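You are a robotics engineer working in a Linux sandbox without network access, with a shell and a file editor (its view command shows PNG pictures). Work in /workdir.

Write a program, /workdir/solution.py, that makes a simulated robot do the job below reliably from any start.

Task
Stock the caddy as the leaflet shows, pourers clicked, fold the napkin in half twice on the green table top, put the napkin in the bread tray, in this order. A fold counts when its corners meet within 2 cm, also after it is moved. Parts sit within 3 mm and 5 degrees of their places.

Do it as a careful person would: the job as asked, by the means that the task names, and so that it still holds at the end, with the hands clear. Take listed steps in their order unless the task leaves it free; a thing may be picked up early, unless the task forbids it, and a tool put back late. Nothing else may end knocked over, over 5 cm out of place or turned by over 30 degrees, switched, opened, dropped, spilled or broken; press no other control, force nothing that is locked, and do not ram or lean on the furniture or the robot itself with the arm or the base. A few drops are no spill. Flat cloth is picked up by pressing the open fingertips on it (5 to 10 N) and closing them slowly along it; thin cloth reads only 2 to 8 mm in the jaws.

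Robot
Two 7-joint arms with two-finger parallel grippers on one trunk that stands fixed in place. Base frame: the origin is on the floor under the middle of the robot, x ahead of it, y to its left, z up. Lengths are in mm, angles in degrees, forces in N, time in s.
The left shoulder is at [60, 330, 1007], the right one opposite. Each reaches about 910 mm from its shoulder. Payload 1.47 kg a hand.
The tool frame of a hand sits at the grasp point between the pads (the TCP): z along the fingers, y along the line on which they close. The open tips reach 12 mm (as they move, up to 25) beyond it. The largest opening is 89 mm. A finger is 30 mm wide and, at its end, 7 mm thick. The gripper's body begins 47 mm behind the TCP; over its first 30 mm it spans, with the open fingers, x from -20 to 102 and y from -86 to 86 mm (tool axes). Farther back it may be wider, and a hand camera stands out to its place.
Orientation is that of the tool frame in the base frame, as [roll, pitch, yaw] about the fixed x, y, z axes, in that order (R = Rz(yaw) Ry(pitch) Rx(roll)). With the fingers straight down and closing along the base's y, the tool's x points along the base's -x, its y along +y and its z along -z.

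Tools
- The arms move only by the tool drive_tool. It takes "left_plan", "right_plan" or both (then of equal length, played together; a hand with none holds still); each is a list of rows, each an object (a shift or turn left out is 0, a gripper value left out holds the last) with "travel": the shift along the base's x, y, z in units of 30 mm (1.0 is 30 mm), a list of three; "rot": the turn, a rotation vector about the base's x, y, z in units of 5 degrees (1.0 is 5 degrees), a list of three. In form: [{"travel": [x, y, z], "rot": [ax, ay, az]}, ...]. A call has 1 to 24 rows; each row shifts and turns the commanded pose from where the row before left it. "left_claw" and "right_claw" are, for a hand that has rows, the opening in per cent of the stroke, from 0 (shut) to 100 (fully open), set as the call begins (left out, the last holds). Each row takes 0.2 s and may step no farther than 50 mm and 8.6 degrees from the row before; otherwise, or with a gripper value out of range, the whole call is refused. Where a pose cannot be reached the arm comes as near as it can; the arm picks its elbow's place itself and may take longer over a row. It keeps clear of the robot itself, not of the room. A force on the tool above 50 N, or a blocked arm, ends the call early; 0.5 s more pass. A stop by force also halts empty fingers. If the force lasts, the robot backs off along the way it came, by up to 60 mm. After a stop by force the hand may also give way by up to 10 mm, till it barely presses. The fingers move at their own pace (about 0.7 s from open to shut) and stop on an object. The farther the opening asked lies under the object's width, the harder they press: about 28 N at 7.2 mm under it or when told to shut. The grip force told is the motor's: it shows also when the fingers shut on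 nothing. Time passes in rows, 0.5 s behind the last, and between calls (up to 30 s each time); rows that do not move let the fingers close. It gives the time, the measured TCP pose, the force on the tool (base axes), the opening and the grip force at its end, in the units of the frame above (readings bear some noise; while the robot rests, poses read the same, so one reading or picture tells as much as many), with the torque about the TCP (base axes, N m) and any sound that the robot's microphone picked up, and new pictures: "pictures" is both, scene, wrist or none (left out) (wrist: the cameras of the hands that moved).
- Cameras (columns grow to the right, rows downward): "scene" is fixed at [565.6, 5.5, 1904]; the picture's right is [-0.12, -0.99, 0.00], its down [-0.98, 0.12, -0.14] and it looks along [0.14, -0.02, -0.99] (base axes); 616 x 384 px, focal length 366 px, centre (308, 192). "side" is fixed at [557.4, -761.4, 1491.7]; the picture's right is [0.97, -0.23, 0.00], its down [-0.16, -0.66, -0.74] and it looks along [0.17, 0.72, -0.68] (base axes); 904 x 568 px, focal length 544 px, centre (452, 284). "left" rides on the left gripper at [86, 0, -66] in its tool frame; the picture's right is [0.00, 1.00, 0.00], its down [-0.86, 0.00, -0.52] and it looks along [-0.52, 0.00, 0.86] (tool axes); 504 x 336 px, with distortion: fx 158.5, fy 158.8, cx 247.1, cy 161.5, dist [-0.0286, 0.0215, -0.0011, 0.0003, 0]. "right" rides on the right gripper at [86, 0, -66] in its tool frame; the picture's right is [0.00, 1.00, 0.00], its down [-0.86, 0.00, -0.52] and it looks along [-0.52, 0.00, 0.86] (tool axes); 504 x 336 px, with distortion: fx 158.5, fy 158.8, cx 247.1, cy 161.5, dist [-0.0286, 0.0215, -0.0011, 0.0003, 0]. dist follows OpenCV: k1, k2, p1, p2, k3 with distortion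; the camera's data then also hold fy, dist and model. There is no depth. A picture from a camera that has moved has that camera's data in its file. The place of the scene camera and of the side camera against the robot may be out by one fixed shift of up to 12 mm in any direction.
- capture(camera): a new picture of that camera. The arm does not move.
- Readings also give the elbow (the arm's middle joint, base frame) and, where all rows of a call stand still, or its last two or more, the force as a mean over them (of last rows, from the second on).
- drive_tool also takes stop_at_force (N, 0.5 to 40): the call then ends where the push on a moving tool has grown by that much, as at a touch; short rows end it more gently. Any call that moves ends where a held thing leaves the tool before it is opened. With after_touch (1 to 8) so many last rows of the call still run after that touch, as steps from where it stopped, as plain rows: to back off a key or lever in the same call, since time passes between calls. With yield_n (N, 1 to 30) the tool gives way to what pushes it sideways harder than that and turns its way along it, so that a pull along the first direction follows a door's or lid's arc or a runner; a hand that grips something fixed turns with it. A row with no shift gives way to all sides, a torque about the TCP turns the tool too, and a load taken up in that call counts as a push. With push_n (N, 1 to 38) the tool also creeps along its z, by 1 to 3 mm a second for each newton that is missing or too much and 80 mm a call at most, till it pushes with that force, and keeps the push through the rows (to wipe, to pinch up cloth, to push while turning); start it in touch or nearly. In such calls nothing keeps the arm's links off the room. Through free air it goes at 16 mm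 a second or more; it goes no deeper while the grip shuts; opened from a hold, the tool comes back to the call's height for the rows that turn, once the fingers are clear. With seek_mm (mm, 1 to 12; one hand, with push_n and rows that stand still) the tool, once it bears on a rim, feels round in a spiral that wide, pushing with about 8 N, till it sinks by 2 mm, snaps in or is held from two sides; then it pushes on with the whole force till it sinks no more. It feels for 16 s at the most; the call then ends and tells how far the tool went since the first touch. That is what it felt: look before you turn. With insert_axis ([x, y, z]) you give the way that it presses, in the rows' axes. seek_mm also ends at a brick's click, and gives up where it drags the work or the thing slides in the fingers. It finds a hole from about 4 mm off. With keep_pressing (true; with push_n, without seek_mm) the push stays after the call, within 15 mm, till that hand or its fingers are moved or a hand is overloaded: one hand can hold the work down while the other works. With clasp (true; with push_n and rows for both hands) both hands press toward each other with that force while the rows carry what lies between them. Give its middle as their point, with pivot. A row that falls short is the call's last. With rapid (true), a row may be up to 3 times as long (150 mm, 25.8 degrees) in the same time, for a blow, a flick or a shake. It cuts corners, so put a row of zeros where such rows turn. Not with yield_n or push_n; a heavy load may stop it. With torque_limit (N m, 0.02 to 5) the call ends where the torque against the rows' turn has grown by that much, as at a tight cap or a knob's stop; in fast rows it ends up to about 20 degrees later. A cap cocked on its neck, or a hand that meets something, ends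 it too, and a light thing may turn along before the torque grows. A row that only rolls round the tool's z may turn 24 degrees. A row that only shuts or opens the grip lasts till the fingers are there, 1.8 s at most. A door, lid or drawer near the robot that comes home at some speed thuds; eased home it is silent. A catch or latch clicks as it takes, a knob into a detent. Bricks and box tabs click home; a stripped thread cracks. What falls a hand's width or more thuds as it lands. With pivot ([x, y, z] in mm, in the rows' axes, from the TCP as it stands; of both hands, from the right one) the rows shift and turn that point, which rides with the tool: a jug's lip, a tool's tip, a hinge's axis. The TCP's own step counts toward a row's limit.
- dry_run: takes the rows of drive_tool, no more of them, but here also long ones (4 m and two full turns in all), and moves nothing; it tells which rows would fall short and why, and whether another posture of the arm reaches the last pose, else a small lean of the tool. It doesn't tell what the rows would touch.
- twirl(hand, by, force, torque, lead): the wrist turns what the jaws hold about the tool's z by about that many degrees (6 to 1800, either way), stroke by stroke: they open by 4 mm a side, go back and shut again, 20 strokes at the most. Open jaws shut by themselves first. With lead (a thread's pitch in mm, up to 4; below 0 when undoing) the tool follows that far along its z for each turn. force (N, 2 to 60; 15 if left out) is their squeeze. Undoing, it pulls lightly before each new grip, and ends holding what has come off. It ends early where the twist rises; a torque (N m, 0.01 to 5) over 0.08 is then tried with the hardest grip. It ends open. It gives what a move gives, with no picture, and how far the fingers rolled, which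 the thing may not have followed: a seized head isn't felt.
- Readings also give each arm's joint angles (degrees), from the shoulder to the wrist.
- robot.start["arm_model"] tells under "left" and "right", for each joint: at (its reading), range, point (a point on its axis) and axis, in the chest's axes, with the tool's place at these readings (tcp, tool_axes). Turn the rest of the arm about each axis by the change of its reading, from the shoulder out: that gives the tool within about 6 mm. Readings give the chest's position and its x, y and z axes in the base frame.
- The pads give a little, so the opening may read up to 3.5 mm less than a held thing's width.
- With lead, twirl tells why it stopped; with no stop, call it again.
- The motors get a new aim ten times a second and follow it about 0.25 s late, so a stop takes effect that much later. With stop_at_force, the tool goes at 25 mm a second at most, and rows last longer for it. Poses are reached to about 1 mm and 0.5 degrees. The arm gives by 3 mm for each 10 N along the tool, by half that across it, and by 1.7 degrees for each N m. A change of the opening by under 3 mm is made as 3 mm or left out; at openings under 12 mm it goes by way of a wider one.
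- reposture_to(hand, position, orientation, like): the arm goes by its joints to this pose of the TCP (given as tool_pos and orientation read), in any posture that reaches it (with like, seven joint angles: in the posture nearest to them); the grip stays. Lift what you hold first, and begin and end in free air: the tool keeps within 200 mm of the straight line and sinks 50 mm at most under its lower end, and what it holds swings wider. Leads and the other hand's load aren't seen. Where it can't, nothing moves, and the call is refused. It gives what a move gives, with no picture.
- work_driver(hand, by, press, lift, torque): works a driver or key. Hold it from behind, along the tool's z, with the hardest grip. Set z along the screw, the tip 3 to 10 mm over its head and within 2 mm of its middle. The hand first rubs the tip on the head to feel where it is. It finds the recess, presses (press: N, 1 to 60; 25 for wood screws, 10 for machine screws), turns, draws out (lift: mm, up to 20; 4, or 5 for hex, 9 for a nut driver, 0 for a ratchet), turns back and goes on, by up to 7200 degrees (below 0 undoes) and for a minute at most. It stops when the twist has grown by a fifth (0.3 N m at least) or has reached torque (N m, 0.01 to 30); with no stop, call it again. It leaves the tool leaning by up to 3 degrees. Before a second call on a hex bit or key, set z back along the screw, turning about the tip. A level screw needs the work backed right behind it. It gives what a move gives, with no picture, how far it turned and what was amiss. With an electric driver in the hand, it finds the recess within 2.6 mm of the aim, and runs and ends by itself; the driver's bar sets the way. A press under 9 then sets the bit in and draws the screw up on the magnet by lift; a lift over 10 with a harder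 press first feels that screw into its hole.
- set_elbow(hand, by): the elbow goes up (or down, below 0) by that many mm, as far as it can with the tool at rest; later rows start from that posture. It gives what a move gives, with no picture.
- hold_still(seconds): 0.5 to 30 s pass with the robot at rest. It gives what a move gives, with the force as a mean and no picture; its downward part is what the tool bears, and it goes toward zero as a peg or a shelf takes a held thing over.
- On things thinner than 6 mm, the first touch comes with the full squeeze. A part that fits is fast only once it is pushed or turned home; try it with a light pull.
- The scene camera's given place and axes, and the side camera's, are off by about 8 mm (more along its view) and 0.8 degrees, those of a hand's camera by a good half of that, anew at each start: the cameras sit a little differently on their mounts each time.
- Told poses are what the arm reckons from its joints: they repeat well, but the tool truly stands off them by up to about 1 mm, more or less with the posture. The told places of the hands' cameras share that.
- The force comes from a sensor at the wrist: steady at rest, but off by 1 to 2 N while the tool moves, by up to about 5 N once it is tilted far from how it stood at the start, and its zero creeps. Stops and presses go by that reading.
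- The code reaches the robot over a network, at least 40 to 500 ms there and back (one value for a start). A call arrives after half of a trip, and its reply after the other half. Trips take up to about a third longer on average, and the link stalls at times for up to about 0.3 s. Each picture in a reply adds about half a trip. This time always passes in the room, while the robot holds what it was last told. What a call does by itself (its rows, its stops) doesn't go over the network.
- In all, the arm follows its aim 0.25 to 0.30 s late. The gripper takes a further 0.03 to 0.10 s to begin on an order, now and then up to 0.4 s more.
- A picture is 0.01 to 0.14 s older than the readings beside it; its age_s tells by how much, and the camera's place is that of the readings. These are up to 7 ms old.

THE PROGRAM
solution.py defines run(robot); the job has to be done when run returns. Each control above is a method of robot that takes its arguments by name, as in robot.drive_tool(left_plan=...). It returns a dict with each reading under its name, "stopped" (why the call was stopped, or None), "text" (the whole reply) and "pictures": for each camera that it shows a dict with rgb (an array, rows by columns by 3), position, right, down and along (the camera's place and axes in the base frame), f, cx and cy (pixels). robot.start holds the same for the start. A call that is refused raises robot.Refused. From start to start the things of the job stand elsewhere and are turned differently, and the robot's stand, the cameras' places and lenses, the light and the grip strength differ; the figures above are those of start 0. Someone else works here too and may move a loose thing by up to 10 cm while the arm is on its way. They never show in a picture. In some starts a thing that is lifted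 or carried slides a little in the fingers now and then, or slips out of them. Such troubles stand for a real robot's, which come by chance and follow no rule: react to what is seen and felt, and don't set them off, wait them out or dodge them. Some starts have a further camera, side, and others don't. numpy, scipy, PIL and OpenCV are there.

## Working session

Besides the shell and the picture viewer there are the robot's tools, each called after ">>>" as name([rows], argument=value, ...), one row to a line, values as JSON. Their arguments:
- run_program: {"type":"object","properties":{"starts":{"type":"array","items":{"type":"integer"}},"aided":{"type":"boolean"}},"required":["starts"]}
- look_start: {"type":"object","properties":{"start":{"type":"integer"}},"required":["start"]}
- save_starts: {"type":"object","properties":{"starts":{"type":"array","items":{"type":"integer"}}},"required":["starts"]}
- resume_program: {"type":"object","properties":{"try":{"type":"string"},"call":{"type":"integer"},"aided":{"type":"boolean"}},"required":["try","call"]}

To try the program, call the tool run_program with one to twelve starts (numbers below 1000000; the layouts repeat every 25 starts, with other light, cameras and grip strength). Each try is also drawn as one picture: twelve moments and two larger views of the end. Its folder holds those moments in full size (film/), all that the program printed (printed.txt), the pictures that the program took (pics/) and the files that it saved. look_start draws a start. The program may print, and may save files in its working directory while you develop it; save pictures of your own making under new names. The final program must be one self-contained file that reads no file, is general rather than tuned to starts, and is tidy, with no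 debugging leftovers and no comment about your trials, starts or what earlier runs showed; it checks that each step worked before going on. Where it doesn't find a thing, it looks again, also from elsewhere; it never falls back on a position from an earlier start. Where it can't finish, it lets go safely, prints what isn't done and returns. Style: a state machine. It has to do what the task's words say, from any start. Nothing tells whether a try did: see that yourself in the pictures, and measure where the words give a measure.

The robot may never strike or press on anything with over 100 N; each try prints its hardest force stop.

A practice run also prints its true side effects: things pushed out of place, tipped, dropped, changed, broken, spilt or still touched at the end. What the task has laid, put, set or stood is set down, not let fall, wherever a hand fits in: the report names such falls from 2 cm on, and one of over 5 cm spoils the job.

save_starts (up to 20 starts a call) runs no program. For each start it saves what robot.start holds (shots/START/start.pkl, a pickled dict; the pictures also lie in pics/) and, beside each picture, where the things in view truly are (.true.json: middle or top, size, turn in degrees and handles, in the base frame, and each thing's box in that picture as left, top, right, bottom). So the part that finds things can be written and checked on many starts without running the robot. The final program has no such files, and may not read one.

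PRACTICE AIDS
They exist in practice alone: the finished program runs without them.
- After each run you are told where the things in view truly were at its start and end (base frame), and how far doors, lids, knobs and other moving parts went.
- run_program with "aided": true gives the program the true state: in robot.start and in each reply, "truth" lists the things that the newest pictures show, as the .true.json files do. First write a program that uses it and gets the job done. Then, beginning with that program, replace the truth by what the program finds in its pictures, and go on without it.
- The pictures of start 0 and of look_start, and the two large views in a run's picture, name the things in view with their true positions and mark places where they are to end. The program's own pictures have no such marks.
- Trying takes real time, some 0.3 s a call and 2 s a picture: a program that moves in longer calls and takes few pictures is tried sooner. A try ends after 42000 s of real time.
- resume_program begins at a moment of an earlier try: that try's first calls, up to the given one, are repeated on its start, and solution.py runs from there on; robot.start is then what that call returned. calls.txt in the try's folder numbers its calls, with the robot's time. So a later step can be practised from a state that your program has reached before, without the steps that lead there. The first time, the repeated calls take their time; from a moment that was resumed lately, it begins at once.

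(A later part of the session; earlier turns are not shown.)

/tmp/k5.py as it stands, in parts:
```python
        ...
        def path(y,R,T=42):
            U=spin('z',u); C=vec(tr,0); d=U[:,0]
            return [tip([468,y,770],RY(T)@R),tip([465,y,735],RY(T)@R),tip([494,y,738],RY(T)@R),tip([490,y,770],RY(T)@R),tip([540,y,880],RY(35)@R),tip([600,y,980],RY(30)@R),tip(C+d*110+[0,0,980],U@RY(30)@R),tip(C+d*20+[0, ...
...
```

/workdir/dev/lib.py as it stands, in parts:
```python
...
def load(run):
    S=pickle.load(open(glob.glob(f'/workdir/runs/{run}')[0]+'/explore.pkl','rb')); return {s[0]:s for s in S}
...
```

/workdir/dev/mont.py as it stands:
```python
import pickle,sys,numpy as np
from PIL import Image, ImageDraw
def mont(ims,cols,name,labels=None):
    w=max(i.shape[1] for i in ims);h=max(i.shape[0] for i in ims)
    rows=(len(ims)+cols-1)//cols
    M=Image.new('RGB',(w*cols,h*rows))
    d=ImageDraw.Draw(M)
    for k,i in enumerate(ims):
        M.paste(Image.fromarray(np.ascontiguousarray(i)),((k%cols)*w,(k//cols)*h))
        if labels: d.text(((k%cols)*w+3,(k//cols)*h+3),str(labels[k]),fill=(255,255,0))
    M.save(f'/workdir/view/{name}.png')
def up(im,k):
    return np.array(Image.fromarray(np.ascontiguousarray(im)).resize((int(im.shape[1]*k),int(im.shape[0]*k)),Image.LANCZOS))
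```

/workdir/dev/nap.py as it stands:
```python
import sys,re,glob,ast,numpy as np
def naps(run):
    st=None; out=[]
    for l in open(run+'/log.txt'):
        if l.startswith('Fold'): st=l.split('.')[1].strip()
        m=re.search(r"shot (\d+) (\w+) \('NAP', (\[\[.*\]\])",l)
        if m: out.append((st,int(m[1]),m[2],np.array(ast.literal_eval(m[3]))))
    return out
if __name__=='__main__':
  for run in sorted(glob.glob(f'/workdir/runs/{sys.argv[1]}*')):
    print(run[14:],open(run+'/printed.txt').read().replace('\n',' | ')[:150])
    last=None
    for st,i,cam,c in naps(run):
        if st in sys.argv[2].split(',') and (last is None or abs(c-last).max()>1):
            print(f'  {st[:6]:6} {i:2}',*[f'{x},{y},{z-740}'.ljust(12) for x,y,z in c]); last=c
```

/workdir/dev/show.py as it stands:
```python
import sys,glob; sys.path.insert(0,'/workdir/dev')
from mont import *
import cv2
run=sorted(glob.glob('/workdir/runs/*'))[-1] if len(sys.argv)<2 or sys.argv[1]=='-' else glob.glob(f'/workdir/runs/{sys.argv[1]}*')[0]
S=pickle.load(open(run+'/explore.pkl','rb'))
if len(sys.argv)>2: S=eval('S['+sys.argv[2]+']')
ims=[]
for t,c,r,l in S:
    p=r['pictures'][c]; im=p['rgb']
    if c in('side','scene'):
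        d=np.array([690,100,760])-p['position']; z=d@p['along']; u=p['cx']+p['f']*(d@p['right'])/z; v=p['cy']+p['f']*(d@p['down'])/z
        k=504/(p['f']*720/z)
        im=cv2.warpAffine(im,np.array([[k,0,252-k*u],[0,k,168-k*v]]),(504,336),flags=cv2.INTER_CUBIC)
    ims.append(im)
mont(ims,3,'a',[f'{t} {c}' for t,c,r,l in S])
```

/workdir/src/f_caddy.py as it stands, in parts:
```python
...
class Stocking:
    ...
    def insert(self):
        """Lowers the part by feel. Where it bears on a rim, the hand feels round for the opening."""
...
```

```bash
cd /workdir; python3 dev/nap.py 014_start take,raise_flap,lay_flap,measure,turn,carry,check
```

```text
014_start15 0s variant 20.0 (180, (0, 0, 1, 1)) | 
  measur 10 561,279,1    559,-65,1    900,-73,1    903,270,1   
  take   12 489,257,10   490,-85,9    824,-91,1    822,253,1   
  raise_ 13 519,258,142  518,-86,142  737,-92,1    736,252,1   
  lay_fl 16 710,250,48   706,-90,51   739,-92,1    733,252,1   
  lay_fl 18 720,250,19   721,-91,21   751,-89,1    737,250,1   
  lay_fl 19 769,245,1    769,-86,1    751,-89,1    737,251,1   
  turn   21 816,-28,1    484,8,1      482,26,1     823,4,1     
  turn   23 812,-33,1    481,9,1      480,27,0     820,-1,1    
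  take   25 809,-28,1    482,10,15    486,33,10    815,4,1     
  raise_ 26 730,-30,1    519,10,151   520,33,144   737,2,1     
  lay_fl 29 746,-26,1    694,-29,57   694,-6,51    748,6,1     
  lay_fl 31 747,-27,1    726,-27,52   726,-5,44    749,5,1     
  lay_fl 32 747,-27,1    749,-38,1    750,-10,4    749,5,1     
  turn   34 480,160,-1   477,171,-1   479,143,3    481,127,0   
  turn   36 478,164,-3   476,175,-2   477,147,3    478,131,-1  
  take   39 475,162,7    472,172,7    476,145,15   479,126,9   
  carry  40 753,467,214  749,475,208  780,471,236  777,451,231 
  carry  41 587,486,7    592,503,11   599,479,34   598,460,26  
  carry  42 586,495,7    593,509,7    592,482,9    588,462,7   
014_start2 0s variant -10.0 (0, (1, 1, 0, 0)) | 219s Not done: the napkin does not lie in the tray | 
  measur 10 561,279,1    559,-65,1    900,-73,1    903,270,1   
  take   12 490,257,9    489,-86,9    823,-94,1    824,250,1   
  raise_ 13 518,257,139  517,-87,142  736,-95,1    737,249,1   
  lay_fl 16 707,249,46   707,-95,51   741,-96,1    731,248,1   
  lay_fl 18 718,249,17   726,-94,21   741,-95,1    723,247,1   
  lay_fl 19 737,248,1    743,-94,2    741,-95,1    723,247,1   
  turn   21 824,-11,1    485,-1,2     484,0,1      824,3,1     
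  take   23 824,-11,1    489,0,11     490,1,9      824,3,1     
  raise_ 24 735,-25,1    517,-3,138   517,-2,137   738,-10,1   
  lay_fl 27 747,-22,1    700,-25,47   700,-24,46   747,-6,1    
  lay_fl 29 755,-16,1    723,-24,20   723,-23,19   754,0,1     
  lay_fl 30 755,-16,1    742,-24,2    738,-24,4    754,0,1     
  turn   32 654,-4,1     640,-11,2    636,-10,4    654,12,1    
  take   35 653,-4,1     639,-10,2    628,-11,3    653,13,1    
  carry  36 791,326,4    754,450,7    890,462,80   841,456,48  
  carry  37 788,320,50   753,449,7    850,396,18   850,467,13  
014_start20 0s variant 10.0 (0, (1, 1, 0, 0)) | 
  measur 10 561,279,1    559,-65,1    900,-73,1    903,270,1   
  take   12 489,253,10   490,-90,10   824,-95,1    822,249,1   
  raise_ 13 518,254,142  517,-90,143  737,-98,1    739,246,1   
  lay_fl 16 707,246,48   706,-100,51  742,-99,1    733,245,1   
  lay_fl 18 719,246,18   726,-100,20  738,-98,1    741,238,1   
  lay_fl 19 765,236,2    746,-92,3    737,-96,1    742,242,1   
  turn   21 816,-25,1    482,0,2      478,9,-3     820,0,1     
  turn   23 815,-29,1    481,4,2      478,13,-3    819,-4,1    
  take   25 814,-28,1    485,3,14     488,12,10    818,-4,1    
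  raise_ 26 733,-26,1    516,1,144    516,10,140   737,-2,1    
  lay_fl 29 748,-22,1    697,-27,53   696,-18,49   747,2,1     
  lay_fl 31 748,-21,1    722,-24,26   721,-16,22   747,3,1     
  lay_fl 32 748,-22,1    745,-20,2    739,-12,4    748,2,1     
  turn   34 653,-8,1     650,-6,2     643,2,4      652,16,1    
  take   37 651,-8,1     647,-6,2     640,2,4      650,16,1    
  carry  38 733,353,55   740,353,61   748,355,73   734,377,59  
  carry  39 711,339,7    715,343,7    709,352,10   709,364,7   
  carry  40 711,338,7    715,342,7    708,350,10   709,363,7   
014_start23 0s variant 10.0 (-135, (0, 0, 0, 1)) | 236s Not done: could not take the napkin | 
  measur 10 561,279,1    559,-65,1    900,-73,1    903,270,1   
  take   12 488,261,9    489,-82,10   823,-88,1    821,256,1   
  raise_ 13 518,261,140  518,-83,144  741,-85,1    734,258,1   
  lay_fl 16 706,255,50   706,-84,53   741,-85,1    731,258,1   
  lay_fl 18 718,254,17   720,-83,22   738,-83,1    743,255,1   
  lay_fl 19 767,246,1    739,-84,2    738,-83,1    743,256,1   
  turn   21 802,-49,1    479,43,2     480,45,0     814,-27,1   
  take   23 798,-50,1    476,44,2     481,47,0     810,-28,1   
  turn   29 798,-50,1    477,47,2     481,50,0     810,-28,1   
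014_start24 0s variant 20.0 (-135, (0, 0, 0, 1)) | 216s Not done: the napkin does not lie in the tray | 
  measur 10 561,279,1    559,-65,1    900,-73,1    903,270,1   
  take   12 488,267,9    489,-76,10   822,-83,1    822,261,1   
  raise_ 13 517,267,139  516,-77,142  736,-86,1    737,258,1   
  lay_fl 16 709,257,47   706,-87,52   739,-86,1    733,258,1   
  lay_fl 18 718,257,16   723,-87,18   728,-84,1    734,257,1   
  lay_fl 19 770,248,1    743,-87,2    728,-84,1    736,257,1   
  turn   21 814,-14,1    480,17,2     483,31,0     823,21,1    
  take   23 809,-9,1     483,16,15    488,36,10    817,25,1    
  raise_ 24 732,-8,1     515,16,147   516,36,140   740,25,1    
  lay_fl 27 743,-6,1     697,-11,55   697,9,48     748,29,1    
  lay_fl 29 741,-7,1     719,-9,28    719,11,21    747,29,1    
  lay_fl 30 742,-7,1     741,-10,1    735,12,4     746,28,1    
  turn   32 467,90,-3    466,93,-3    484,83,3     489,62,1    
  take   35 485,90,12    486,94,11    488,84,10    480,61,-1   
  carry  36 841,394,292  843,398,291  841,387,289  765,467,8   
  carry  37 820,407,224  822,411,223  820,400,221  747,486,7   
  carry  38 725,446,7    749,424,8    734,402,19   751,488,7   
014_start34 0s variant 20.0 (-135, (0, 0, 0, 1)) | 238s Not done: the napkin does not lie in the tray | 
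  measur 10 561,279,1    559,-65,1    900,-73,1    903,270,1   
  take   12 489,269,9    490,-73,9    824,-80,1    824,264,1   
  raise_ 13 517,269,139  517,-74,141  738,-82,1    738,262,1   
  lay_fl 16 713,258,49   706,-79,51   740,-83,1    735,261,1   
  lay_fl 18 722,257,15   723,-79,19   735,-81,1    740,259,0   
  lay_fl 19 771,251,1    744,-80,2    735,-81,1    739,260,1   
  turn   21 815,-11,1    484,24,2     484,32,0     825,21,1    
  take   23 815,-10,1    488,21,12    489,31,10    824,23,1    
  raise_ 24 731,-12,1    517,21,142   517,31,139   741,20,1    
  lay_fl 27 748,-8,1     698,-14,52   697,-4,48    752,25,1    
  lay_fl 29 746,-10,1    724,-12,24   723,-1,20    751,24,1    
  lay_fl 30 746,-10,1    748,-14,1    743,0,4      751,24,1    
  turn   32 475,94,-1    470,96,-1    482,92,3     496,66,1    
  turn   34 472,94,-2    468,96,-2    480,93,2     493,67,1    
  take   37 485,94,15    488,98,13    487,93,16    487,65,1    
  carry  38 823,314,291  827,316,288  823,312,290  779,407,7   
  carry  39 807,333,225  811,334,222  807,330,225  767,436,7   
  carry  40 731,382,7    735,358,8    723,340,24   766,429,7   
014_start40 0s variant 0.0 (180, (0, 0, 1, 1)) | 167s Not done: the napkin has left the jaws | 
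  measur 10 561,279,1    559,-65,1    900,-73,1    903,270,1   
  take   13 488,255,9    489,-88,10   821,-95,1    820,249,1   
  raise_ 14 515,256,136  515,-89,142  736,-96,1    735,248,1   
  lay_fl 17 706,243,46   703,-99,50   742,-96,1    729,248,1   
  lay_fl 19 716,244,15   717,-98,20   736,-95,1    738,242,1   
  lay_fl 20 752,238,18   737,-94,3    736,-95,1    737,245,1   
  turn   22 809,-22,6    476,3,0      476,3,-6     817,-2,1    
  turn   24 813,-28,6    480,8,2      479,8,0      822,-8,1    
  take   26 811,-25,1    485,8,14     487,9,10     819,-5,1    
  raise_ 27 731,-29,1    515,7,143    515,7,140    739,-9,1    
014_start45 0s variant 10.0 (0, (1, 1, 0, 0)) | 
  measur 10 561,279,1    559,-65,1    900,-73,1    903,270,1   
  take   12 489,255,9    490,-88,10   824,-94,1    822,250,1   
  raise_ 13 517,256,140  518,-89,143  737,-94,1    734,250,1   
  lay_fl 16 707,248,48   705,-94,51   739,-94,1    730,250,1   
  lay_fl 18 717,248,17   724,-93,21   737,-93,1    737,244,1   
  lay_fl 19 757,242,12   743,-93,2    737,-93,1    735,247,1   
  turn   21 820,-17,1    484,-1,2     484,5,1      825,8,1     
  take   23 820,-17,1    488,1,12     490,6,9      825,8,1     
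  raise_ 24 735,-25,1    517,-1,141   518,4,138    741,1,1     
  lay_fl 27 742,-23,1    704,-23,50   703,-18,47   746,3,1     
  lay_fl 29 735,-27,1    721,-20,23   721,-15,20   743,2,1     
  lay_fl 30 738,-26,1    742,-21,2    737,-17,4    744,2,1     
  turn   32 646,-13,1    650,-8,2     644,-5,4     651,15,1    
  take   35 643,-14,1    642,-9,2     636,-5,4     648,15,1    
  carry  36 735,351,64   741,352,71   746,347,81   741,373,67  
  carry  37 704,363,12   701,338,26   696,340,26   690,365,7   
  carry  38 702,363,12   698,338,25   693,340,26   688,365,7   
014_start49 0s variant 0.0 (180, (0, 0, 1, 1)) | 
  measur 10 561,279,1    559,-65,1    900,-73,1    903,270,1   
  take   12 489,269,9    490,-74,10   822,-81,1    822,263,1   
  raise_ 13 519,270,141  517,-75,143  735,-84,1    737,260,1   
  lay_fl 16 710,259,49   702,-84,52   740,-84,1    731,260,1   
  lay_fl 18 721,257,23   721,-86,22   738,-82,1    730,259,0   
  lay_fl 19 751,254,4    740,-85,2    738,-82,1    732,260,1   
  turn   21 819,-3,4     483,10,2     485,12,1     825,17,1    
  take   23 819,-3,4     488,11,14    492,12,9     825,17,1    
  raise_ 24 735,-9,4     517,9,141    518,11,136   742,10,1    
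  lay_fl 27 742,-8,1     700,-11,51   699,-9,46    747,12,1    
  lay_fl 29 744,-7,1     717,-12,28   717,-10,23   749,13,1    
  lay_fl 30 748,-7,1     750,-11,1    737,-12,2    753,14,1    
  turn   32 487,177,1    485,181,1    498,181,2    481,155,0   
  turn   34 485,178,1    483,182,1    496,182,2    479,157,0   
  take   37 484,178,4    481,181,8    494,182,9    479,154,7   
  carry  38 786,543,205  783,550,205  800,590,219  806,530,206 
  carry  39 637,523,20   636,527,23   648,533,21   645,501,21  
  carry  40 634,522,7    633,527,7    645,532,8    640,501,7   
014_start9 0s variant 0.0 (180, (0, 0, 1, 1)) | 
  measur 10 561,279,1    559,-65,1    900,-73,1    903,270,1   
  take   12 489,265,9    490,-78,10   824,-84,1    823,260,1   
  raise_ 13 516,265,139  518,-79,143  737,-88,1    737,256,1   
  lay_fl 16 706,255,47   707,-86,52   743,-88,1    730,255,1   
  lay_fl 18 717,254,16   728,-89,21   742,-88,1    732,244,0   
  lay_fl 19 745,248,13   745,-89,2    741,-88,1    732,249,1   
  turn   21 816,-5,3     479,10,1     480,13,-1    819,13,1    
  turn   23 819,-8,2     481,13,2     482,16,0     822,10,1    
  take   25 817,-9,2     487,13,13    489,17,10    821,10,1    
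  raise_ 26 732,-16,2    516,11,143   517,14,140   736,2,1     
  lay_fl 29 746,-12,1    704,-14,51   703,-11,49   747,6,1     
  lay_fl 31 747,-14,1    724,-14,24   724,-10,21   751,14,1    
  lay_fl 32 750,-8,1     748,-6,2     742,-4,4     752,18,1    
  turn   34 483,182,0    485,179,2    490,176,4    477,156,-2  
  take   37 481,181,8    483,178,8    489,176,11   476,152,7   
  carry  38 819,504,207  832,514,213  848,519,218  829,483,211 
  carry  39 671,524,22   677,522,19   683,520,20   668,496,21  
  carry  40 667,524,7    675,523,8    681,520,10   664,499,7   
```

```bash
cd /workdir; python3 dev/show.py 014_start20 12:21; sed -n '/Folding.take/,/Folding.turn/p' runs/014_start20/log.txt | head -70 | cut -c1-220
```

```text
Folding.take 
  #41 78.4 l 0  [450.1, 245.4, 888.1] F [0.0, -0.3, 0.2] gap 88.9   [28, -17, -11, 154, 128, 4, -27] 0.0
  #42 82.0 r 0  [449.9, -73.0, 888.4] F [-0.3, 0.4, -0.1] gap 0.0   [138, 35, -90, 152, 27, 1, 120] 22.5
  #43 84.4 l 8  [473.8, 244.9, 762.0] F [0.2, -0.2, 0.3] gap 45.1   [16, 11, -6, 149, 152, 27, -56] 0.1
  #43 84.4 r 8  [477.6, -73.7, 760.5] F [-0.3, 0.3, 0.1] gap 44.8   [93, 41, -45, 146, 22, -22, 129] 0.0
  #44 85.7 l 1  [474.6, 244.7, 764.6] F [0.7, -0.2, 3.9] gap 1.8   [16, 11, -6, 149, 152, 26, -56] 27.8
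  #44 85.7 r 1  [479.0, -73.6, 764.3] F [0.6, -0.2, 5.3] gap 1.8   [93, 41, -46, 146, 22, -22, 129] 28.0
  #45 shot 12 side ('NAP', [[489, 253, 750], [490, -90, 750], [824, -95, 741], [822, 249, 741]], 1.0, 750.0)
    holds [-16.02 237.79   1.  ] [-14.17 -73.22   1.  ]
Folding.raise_flap 
  #46 89.7 l 11  [514.8, 245.5, 901.1] F [0.2, -0.1, 0.0] gap 1.8   [4, -4, 1, 137, 29, 37, 72] 27.9
  #46 89.7 r 11  [514.1, -73.8, 900.9] F [-0.1, 0.2, 0.2] gap 1.8   [98, 21, -70, 121, 21, 43, 106] 28.3
  #47 90.6 l 1  [514.8, 245.5, 901.1] F [0.2, -0.2, -0.1] gap 1.8   [4, -4, 1, 137, 29, 37, 72] 28.1
  #48 shot 13 left ('NAP', [[518, 254, 882], [517, -90, 883], [737, -98, 741], [739, 246, 741]], 0.71, 883.0)
    corner (1, 1) [737.32 247.79 741.82]
  #49 91.9 r 1  [514.0, -73.7, 900.9] F [0.0, 0.1, 0.1] gap 1.8   [98, 21, -70, 121, 21, 43, 106] 27.9
  #50 shot 14 right ('NAP', [[518, 254, 882], [517, -90, 883], [737, -98, 741], [739, 246, 741]], 0.71, 883.0)
    corner (1, -1) [ 740.03 -100.72  741.82]
  #51 shot 15 side ('NAP', [[518, 254, 882], [517, -90, 883], [737, -98, 741], [739, 246, 741]], 0.71, 883.0)
Folding.lay_flap 
  #52 96.7 l 16  [707.2, 238.0, 808.0] F [0.0, -1.0, 0.1] gap 1.8   [3, 46, 0, 79, 22, 57, 80] 27.6
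  #52 96.7 r 16  [707.0, -83.8, 809.8] F [-0.2, 0.7, 0.2] gap 1.8   [41, 63, -41, 57, 38, 71, 95] 27.6
  #53 97.6 l 1  [707.2, 237.8, 808.1] F [0.0, -1.0, 0.3] gap 1.8   [3, 46, 0, 79, 22, 57, 80] 27.7
  #54 shot 16 left ('NAP', [[707, 246, 788], [706, -100, 791], [742, -99, 741], [733, 245, 741]], 0.5, 791.0)
    corner (1, 1) [734.32 247.78 741.82]
  #55 99.0 r 1  [706.8, -84.0, 809.7] F [-0.2, 0.7, 0.2] gap 1.8   [41, 63, -41, 57, 38, 71, 95] 28.0
  #56 shot 17 right ('NAP', [[707, 246, 788], [706, -100, 791], [742, -99, 741], [733, 245, 741]], 0.5, 791.0)
    corner (1, -1) [ 744.03 -101.71  741.82]
  #57 100.9 l 4  [719.7, 237.6, 777.9] F [0.2, -2.3, 0.7] gap 1.8   [3, 51, 0, 74, 22, 56, 80] 28.0
  #57 100.9 r 4  [727.7, -84.1, 779.3] F [-0.3, 2.2, 0.1] gap 1.8   [35, 71, -39, 44, 38, 74, 98] 28.0
  #58 101.8 l 1  [719.3, 237.8, 777.9] F [0.2, -2.3, 0.7] gap 1.8   [3, 51, 0, 74, 22, 56, 80] 28.0
  #59 shot 18 left ('NAP', [[719, 246, 758], [726, -100, 760], [738, -98, 741], [741, 238, 741]], 0.5, 762.0)
  #60 103.4 l 1  [719.6, 238.3, 778.1] F [0.0, -0.1, 0.0] gap 35.7   [3, 51, 0, 75, 22, 56, 80] 0.1
  #60 103.4 r 1  [727.5, -84.3, 778.9] F [-0.6, 0.2, -0.2] gap 35.7   [35, 71, -39, 44, 38, 74, 98] 0.1
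  #61 105.0 l 4  [718.8, 238.7, 853.0] F [0.3, -0.4, -0.1] gap 35.7   [3, 45, -1, 72, 20, 64, 83] 0.1
  #61 105.0 r 4  [726.7, -84.7, 855.0] F [-0.1, 0.0, 0.0] gap 35.7   [33, 67, -39, 38, 36, 82, 100] 0.0
  #62 shot 19 side ('NAP', [[765, 236, 742], [746, -92, 743], [737, -96, 741], [742, 242, 741]], 0.52, 758.0)
Folding.measure 
  #63 107.3 l 3  [719.3, 237.5, 960.2] F [0.1, -0.4, 0.0] gap 35.7   [3, 41, -1, 61, 19, 78, 88] 0.1
  #64 108.8 r 3  [724.7, -85.5, 901.9] F [-0.4, 0.1, 0.2] gap 35.7   [26, 66, -27, 27, 24, 89, 105] 0.0 right hand out of reach, approached as far as the arm can: row 2 (row 2: the arm is stretched; short by 24.0 mm and 
  #65 109.9 r 15  [723.1, -85.8, 910.5] F [-0.3, 0.4, 0.0] gap 35.7   [25, 67, -24, 23, 22, 91, 106] 0.1 right hand out of reach, approached as far as the arm can: row 1 (row 1: the arm is stretched; short by 30.0 mm and
  #66 113.1 l 0  [520.3, 220.0, 1020.4] F [0.2, -0.1, 0.4] gap 35.7   [32, -21, -16, 139, -25, 33, 34] 0.1
  #67 114.8 l 5  [515.5, 78.6, 969.3] F [0.4, -0.1, 0.3] gap 88.9   [34, -5, -2, 132, -33, 31, 58] 0.1
  #68 shot 20 left ('NAP', [[765, 236, 742], [746, -92, 743], [737, -96, 741], [742, 242, 741]], 0.52, 758.0)
    cloth [665.53  71.29 743.82] 86.57 [342.3  171.11] [[577.0, -99.0], [744.0, -94.0], [588.0, 251.0], [764.0, 241.0]]
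Folding.turn 
Folding.take 
  #94 155.1 l 0  [451.3, 165.9, 886.4] F [0.4, -0.1, 0.1] gap 88.9   [31, -12, -6, 152, 132, 11, -24] 0.0
  #95 159.2 r 0  [450.3, 15.1, 887.8] F [-0.2, 0.3, 0.2] gap 35.7   [80, 12, -23, 142, 59, -22, 79] 0.0
  #96 161.5 l 8  [473.6, 165.3, 763.0] F [0.3, -0.5, 0.1] gap 50.0   [24, 14, -6, 146, 151, 31, -49] 0.1
  #96 161.5 r 8  [475.1, 15.0, 762.4] F [-0.4, 0.5, -0.2] gap 49.7   [57, 36, -8, 140, 22, -39, 112] 0.1
  #97 163.0 l 1  [475.2, 166.0, 765.3] F [1.0, -0.1, 3.7] gap 2.1   [24, 14, -6, 146, 151, 31, -49] 27.9
  #97 163.0 r 1  [476.9, 15.4, 765.4] F [0.4, -0.1, 4.2] gap 2.1   [57, 35, -8, 140, 22, -39, 112] 27.4
  #98 shot 25 side ('NAP', [[814, -28, 741], [485, 3, 754], [488, 12, 750], [818, -4, 741]], 0.52, 757.0)
    holds [-18.23 155.11   3.  ] [-15.48  22.17   3.  ]
Folding.raise_flap 
  #99 166.3 l 11  [514.8, 166.2, 899.7] F [0.2, -0.5, -0.3] gap 2.1   [17, 0, -4, 135, 44, 35, 66] 27.7
  #99 166.3 r 11  [514.2, 13.9, 899.5] F [-0.6, 0.4, -0.6] gap 2.1   [80, 18, -47, 119, 38, 35, 96] 27.8
  #100 167.2 l 1  [514.4, 166.0, 899.6] F [0.2, -0.5, -0.2] gap 2.1   [17, 0, -4, 135, 43, 36, 67] 27.5
  #101 shot 26 left ('NAP', [[733, -26, 741], [516, 1, 884], [516, 10, 880], [737, -2, 741]], 0.35, 884.0)
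    corner (1, 1) [748.52 150.39 742.82]
  #102 168.5 r 1  [514.1, 13.9, 899.8] F [-0.5, 0.4, -0.3] gap 2.1   [80, 18, -47, 119, 37, 34, 96] 28.3
  #103 shot 27 right ('NAP', [[733, -26, 741], [516, 1, 884], [517, 10, 880], [737, -2, 741]], 0.35, 884.0)
    corner (1, -1) [737.88 -27.06 742.82]
  #104 shot 28 side ('NAP', [[733, -26, 741], [516, 1, 884], [517, 10, 880], [737, -2, 741]], 0.35, 884.0)
Folding.lay_flap 
  #105 173.1 l 16  [708.1, 141.1, 807.5] F [0.1, -3.6, 0.1] gap 2.1   [11, 49, -4, 75, 36, 58, 78] 28.0
  #105 173.1 r 16  [697.6, -14.8, 809.6] F [-0.3, 3.3, 0.4] gap 2.1   [40, 60, -34, 62, 52, 66, 89] 27.5
  #106 174.0 l 1  [707.8, 141.0, 807.1] F [0.1, -3.8, -0.1] gap 2.1   [11, 49, -4, 76, 36, 57, 78] 27.8
  #107 shot 29 left ('NAP', [[748, -22, 741], [697, -27, 793], [696, -18, 789], [747, 2, 741]], 0.26, 793.0)
```

View /workdir/view/a.png

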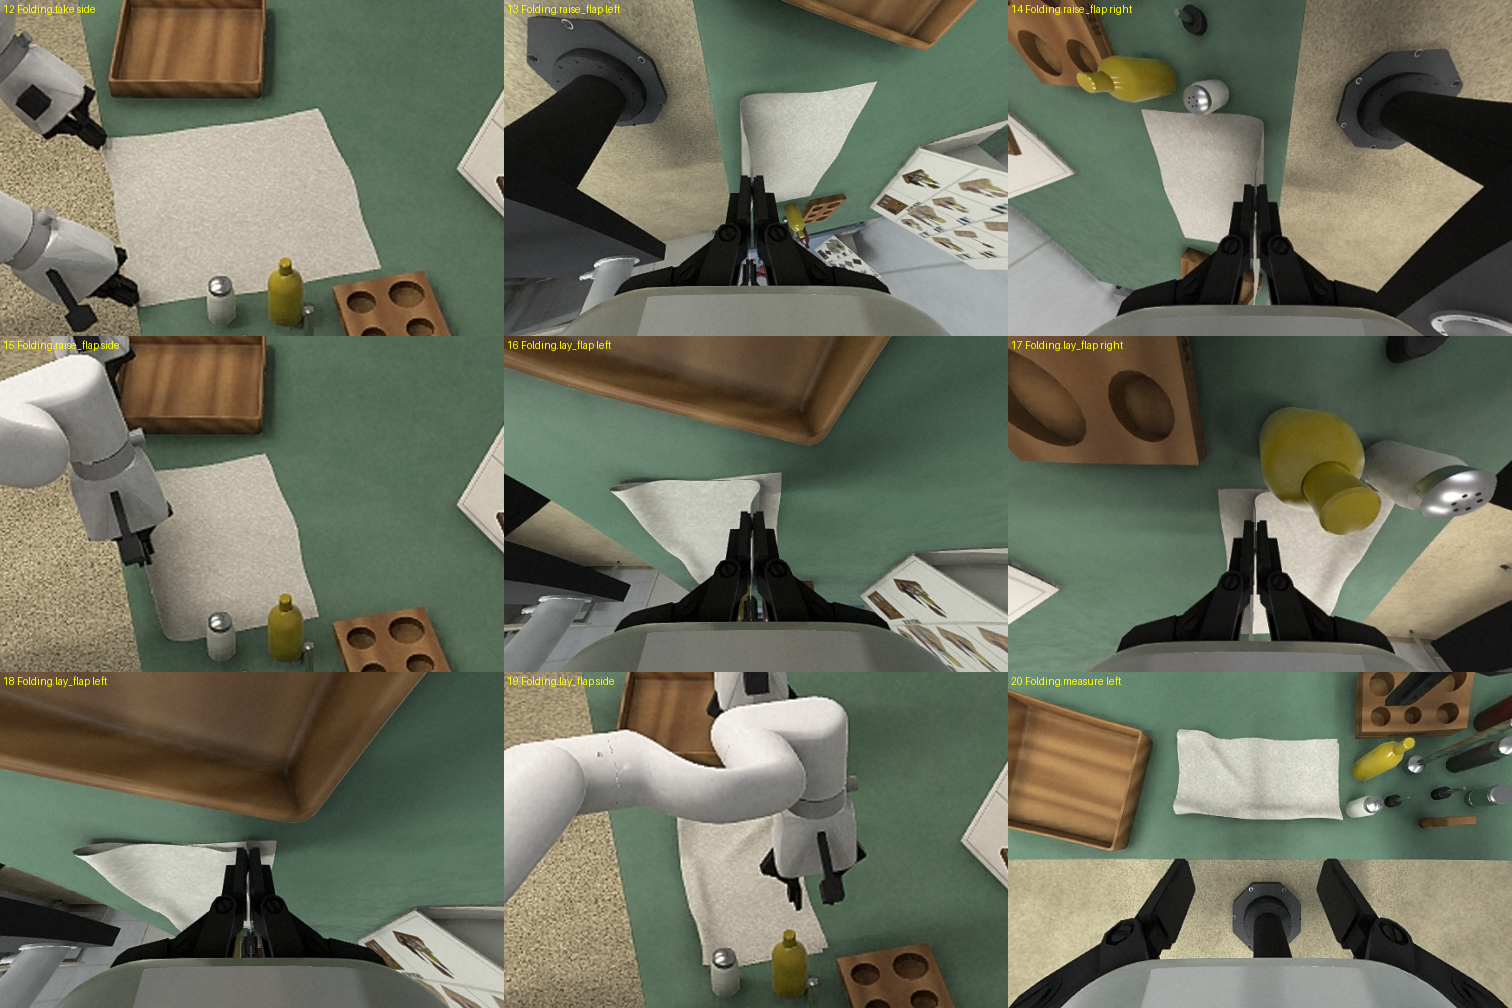

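```bash
cd /workdir; tail -22 runs/014_start40/log.txt | cut -c1-200; echo; grep -n -A14 'Folding.take' runs/014_start23/log.txt | tail -48 | cut -c1-190 | grep -v shot | head -36
```

```text
    follow [647.48  80.23 741.97] -6.3 miss [ 0.5  -1.56  0.  ] 0.8 [[478.0, 178.0], [476.0, 9.0], [827.0, 150.0], [815.0, -28.0]]
Folding.take 
  #101 155.1 l 0  [449.4, 172.4, 885.4] F [0.2, 0.4, -0.2] gap 88.9   [32, -13, -8, 153, 130, 11, -25] 0.1
  #102 158.5 r 0  [448.0, 19.1, 885.8] F [-1.0, -0.4, -0.9] gap 35.6   [83, 12, -25, 142, 57, -22, 82] 0.0
  #103 160.7 l 8  [472.2, 172.7, 760.4] F [0.2, 0.2, -0.3] gap 50.0   [25, 14, -8, 147, 149, 32, -48] 0.0
  #103 160.7 r 8  [473.2, 17.8, 760.7] F [-0.8, -0.5, -1.0] gap 49.7   [57, 36, -8, 139, 23, -38, 112] 0.0
  #104 162.1 l 1  [472.2, 172.4, 761.7] F [0.1, 0.4, 1.7] gap 0.7   [25, 14, -8, 147, 149, 32, -48] 28.2
  #104 162.1 r 1  [474.7, 19.1, 764.1] F [0.3, -0.7, 3.5] gap 2.2   [57, 36, -8, 139, 23, -38, 112] 28.3
  #105 shot 26 side ('NAP', [[811, -25, 741], [485, 8, 754], [487, 9, 750], [819, -5, 741]], 0.52, 757.0)
    holds [-17.66 161.44   3.  ] [-15.76  26.2    3.  ]
Folding.raise_flap 
  #106 165.1 l 11  [514.4, 173.2, 898.4] F [0.4, 0.3, 0.0] gap 0.4   [19, -1, -6, 136, 44, 35, 65] 28.0
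  #106 165.1 r 11  [512.6, 18.6, 897.5] F [0.0, 0.3, -0.3] gap 2.2   [82, 19, -48, 119, 40, 34, 95] 27.8
  #107 165.9 l 1  [513.8, 172.5, 899.4] F [-0.2, 0.3, -0.1] gap 0.4   [19, -1, -6, 136, 44, 35, 65] 27.9
  #108 shot 27 left ('NAP', [[731, -29, 741], [515, 7, 883], [515, 7, 880], [739, -9, 741]], 0.36, 883.0)
    corner (1, 1) [757.32 138.76 740.97]
  #109 166.9 r 1  [512.1, 17.8, 897.5] F [-0.2, -0.2, -0.3] gap 2.2   [82, 18, -48, 119, 39, 34, 96] 28.0
  #110 shot 28 right ('NAP', [[731, -29, 741], [515, 7, 883], [515, 7, 880], [739, -9, 741]], 0.36, 883.0)
    corner (1, -1) [736.34 -29.61 740.97]
  #111 shot 29 side ('NAP', [[731, -29, 741], [515, 7, 883], [516, 7, 880], [739, -9, 741]], 0.36, 883.0)
Folding.lost 
PRINT Not done: the napkin has left the jaws

122-  #81 144.3 r 0  [450.3, 50.9, 884.6] F [-0.2, 0.1, 0.3] gap 35.6   [99, 19, -41, 138, 55, -16, 89] 0.0
123-  #82 146.8 l 8  [473.9, 199.8, 759.2] F [0.2, -0.4, -0.3] gap 50.0   [31, 14, -18, 149, 142, 35, -44] 0.1
124-  #82 146.8 r 8  [474.7, 52.6, 760.3] F [-0.2, -0.2, 0.1] gap 49.6   [65, 38, -12, 134, 27, -34, 113] 0.0
125-  #83 148.2 l 1  [474.2, 199.5, 760.3] F [0.4, -0.4, -0.4] gap 0.0   [31, 14, -18, 149, 142, 35, -44] 21.0
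126-  #83 148.2 r 1  [475.7, 52.5, 763.1] F [0.6, 0.0, 3.8] gap 2.0   [66, 38, -13, 134, 28, -34, 113] 27.5
127-  #84 150.3 l 1  [474.3, 199.5, 760.3] F [0.5, -0.4, -0.2] gap 44.4   [31, 14, -18, 149, 142, 35, -44] 0.0
128-  #84 150.3 r 1  [475.1, 51.8, 760.0] F [-0.2, -0.1, 0.1] gap 44.8   [65, 38, -12, 134, 28, -34, 113] 0.0
129-  #85 152.3 l 6  [446.6, 199.4, 853.3] F [0.5, -0.6, -0.5] gap 44.4   [33, -10, -16, 155, 132, 18, -32] 0.0
130-  #85 152.3 r 6  [444.8, 51.0, 855.2] F [0.0, -0.2, -0.2] gap 44.8   [85, 21, -26, 140, 46, -23, 97] 0.2
132-    holds [-17.4  188.59   3.  ] [-13.16  58.74   3.  ]
133-Folding.follow 
134-  #87 154.3 l 3  [446.7, 199.3, 957.6] F [0.2, -0.1, -0.5] gap 44.4   [40, -32, -16, 162, 73, 3, 31] 0.0
--
141:Folding.take 
142-  #93 168.8 l 0  [452.4, 200.7, 884.0] F [0.8, -0.6, -0.2] gap 88.4   [36, -15, -17, 154, 123, 12, -22] 0.1
143-  #94 172.0 r 0  [450.4, 52.9, 885.1] F [-0.1, 0.3, -0.4] gap 44.8   [94, 19, -34, 135, 66, -17, 78] 0.0
144-  #95 174.4 l 8  [473.8, 200.5, 760.1] F [0.5, -0.4, -0.3] gap 49.6   [30, 14, -17, 149, 142, 35, -44] 0.1
145-  #95 174.4 r 8  [474.8, 53.2, 758.7] F [0.1, -0.1, -0.1] gap 50.0   [61, 38, -7, 133, 31, -35, 108] 0.0
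146-  #96 175.9 l 1  [473.9, 200.9, 760.4] F [0.3, -0.5, -0.3] gap 0.0   [30, 14, -17, 149, 142, 35, -44] 21.6
147-  #96 175.9 r 1  [475.8, 53.6, 761.6] F [0.7, 0.2, 3.8] gap 2.0   [61, 38, -7, 133, 31, -36, 108] 27.6
148-  #97 177.7 l 1  [474.0, 201.0, 760.4] F [0.5, -0.3, -0.6] gap 44.8   [30, 14, -17, 149, 142, 35, -44] 0.1
149-  #97 177.7 r 1  [475.7, 53.5, 761.9] F [-0.1, -0.1, -0.1] gap 44.8   [61, 38, -7, 133, 31, -36, 108] 0.0
150-  #98 179.8 l 6  [446.6, 200.7, 854.1] F [0.7, -0.4, -0.3] gap 44.8   [32, -10, -15, 155, 131, 18, -31] 0.0
151-  #98 179.8 r 6  [443.3, 52.2, 852.2] F [-0.2, 0.1, -0.1] gap 44.8   [78, 21, -17, 138, 54, -24, 88] 0.2
153-    holds [-19.88 189.96   3.  ] [-16.15  60.1    3.  ]
154-Folding.follow 
155-  #100 181.8 l 3  [446.4, 200.8, 957.2] F [0.4, -0.1, -0.3] gap 44.8   [38, -31, -14, 162, 72, 4, 32] 0.1
--
162:Folding.take 
163-  #106 197.9 l 0  [451.5, 200.6, 883.4] F [0.7, -0.4, -0.1] gap 88.8   [36, -15, -17, 155, 122, 12, -21] 0.0
164-  #107 203.5 r 0  [450.9, 52.0, 885.0] F [0.1, -0.2, -0.4] gap 44.8   [91, 18, -31, 134, 67, -18, 76] 0.0
165-  #108 205.9 l 8  [474.4, 200.9, 761.0] F [0.5, -0.5, -0.1] gap 49.6   [29, 14, -16, 149, 142, 35, -44] 0.1
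166-  #108 205.9 r 8  [474.2, 52.6, 759.8] F [0.5, 0.4, -0.3] gap 50.0   [62, 38, -8, 133, 30, -35, 109] 0.2
167-  #109 207.3 l 1  [474.2, 200.7, 761.2] F [0.8, -0.4, -0.2] gap 0.0   [29, 14, -16, 149, 142, 35, -44] 22.1
168-  #109 207.3 r 1  [475.5, 52.8, 761.6] F [0.9, -0.1, 3.1] gap 2.0   [62, 38, -9, 133, 30, -35, 109] 28.0
169-  #110 208.8 l 1  [474.3, 200.7, 761.2] F [0.4, -0.4, -0.3] gap 45.2   [29, 14, -16, 149, 142, 35, -44] 0.0
```

```bash
cd /workdir; cat > /tmp/m.py <<'E'
import sys,pickle,glob; sys.path.insert(0,'/workdir/dev')
import cv2,numpy as np
from mont import *
ims=[];tt=[]
for run,idx in eval(sys.argv[1]):
    S=pickle.load(open(glob.glob(f'/workdir/runs/{run}')[0]+'/explore.pkl','rb'))
    for i in idx:
        t,c,r,l=S[i]; p=r['pictures'][c]; im=p['rgb']
        if c in('side','scene'):
            d=np.array([690,150,760])-p['position']; z=d@p['along']; u=p['cx']+p['f']*(d@p['right'])/z; v=p['cy']+p['f']*(d@p['down'])/z
            k=504/(p['f']*720/z)
            im=cv2.warpAffine(im,np.array([[k,0,252-k*u],[0,k,168-k*v]]),(504,336),flags=cv2.INTER_CUBIC)
        ims.append(im); tt.append(f'{run} {t} {c}')
mont(ims,3,'a',tt)
E
cp /tmp/m.py dev/pick.py; python3 dev/pick.py "[('014_start40',[25,27,28]),('014_start23',[20,22,23]),('014_start2',[34,36,38]),('014_start9',[36,38,39])]"
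```

```text
(no output)
```

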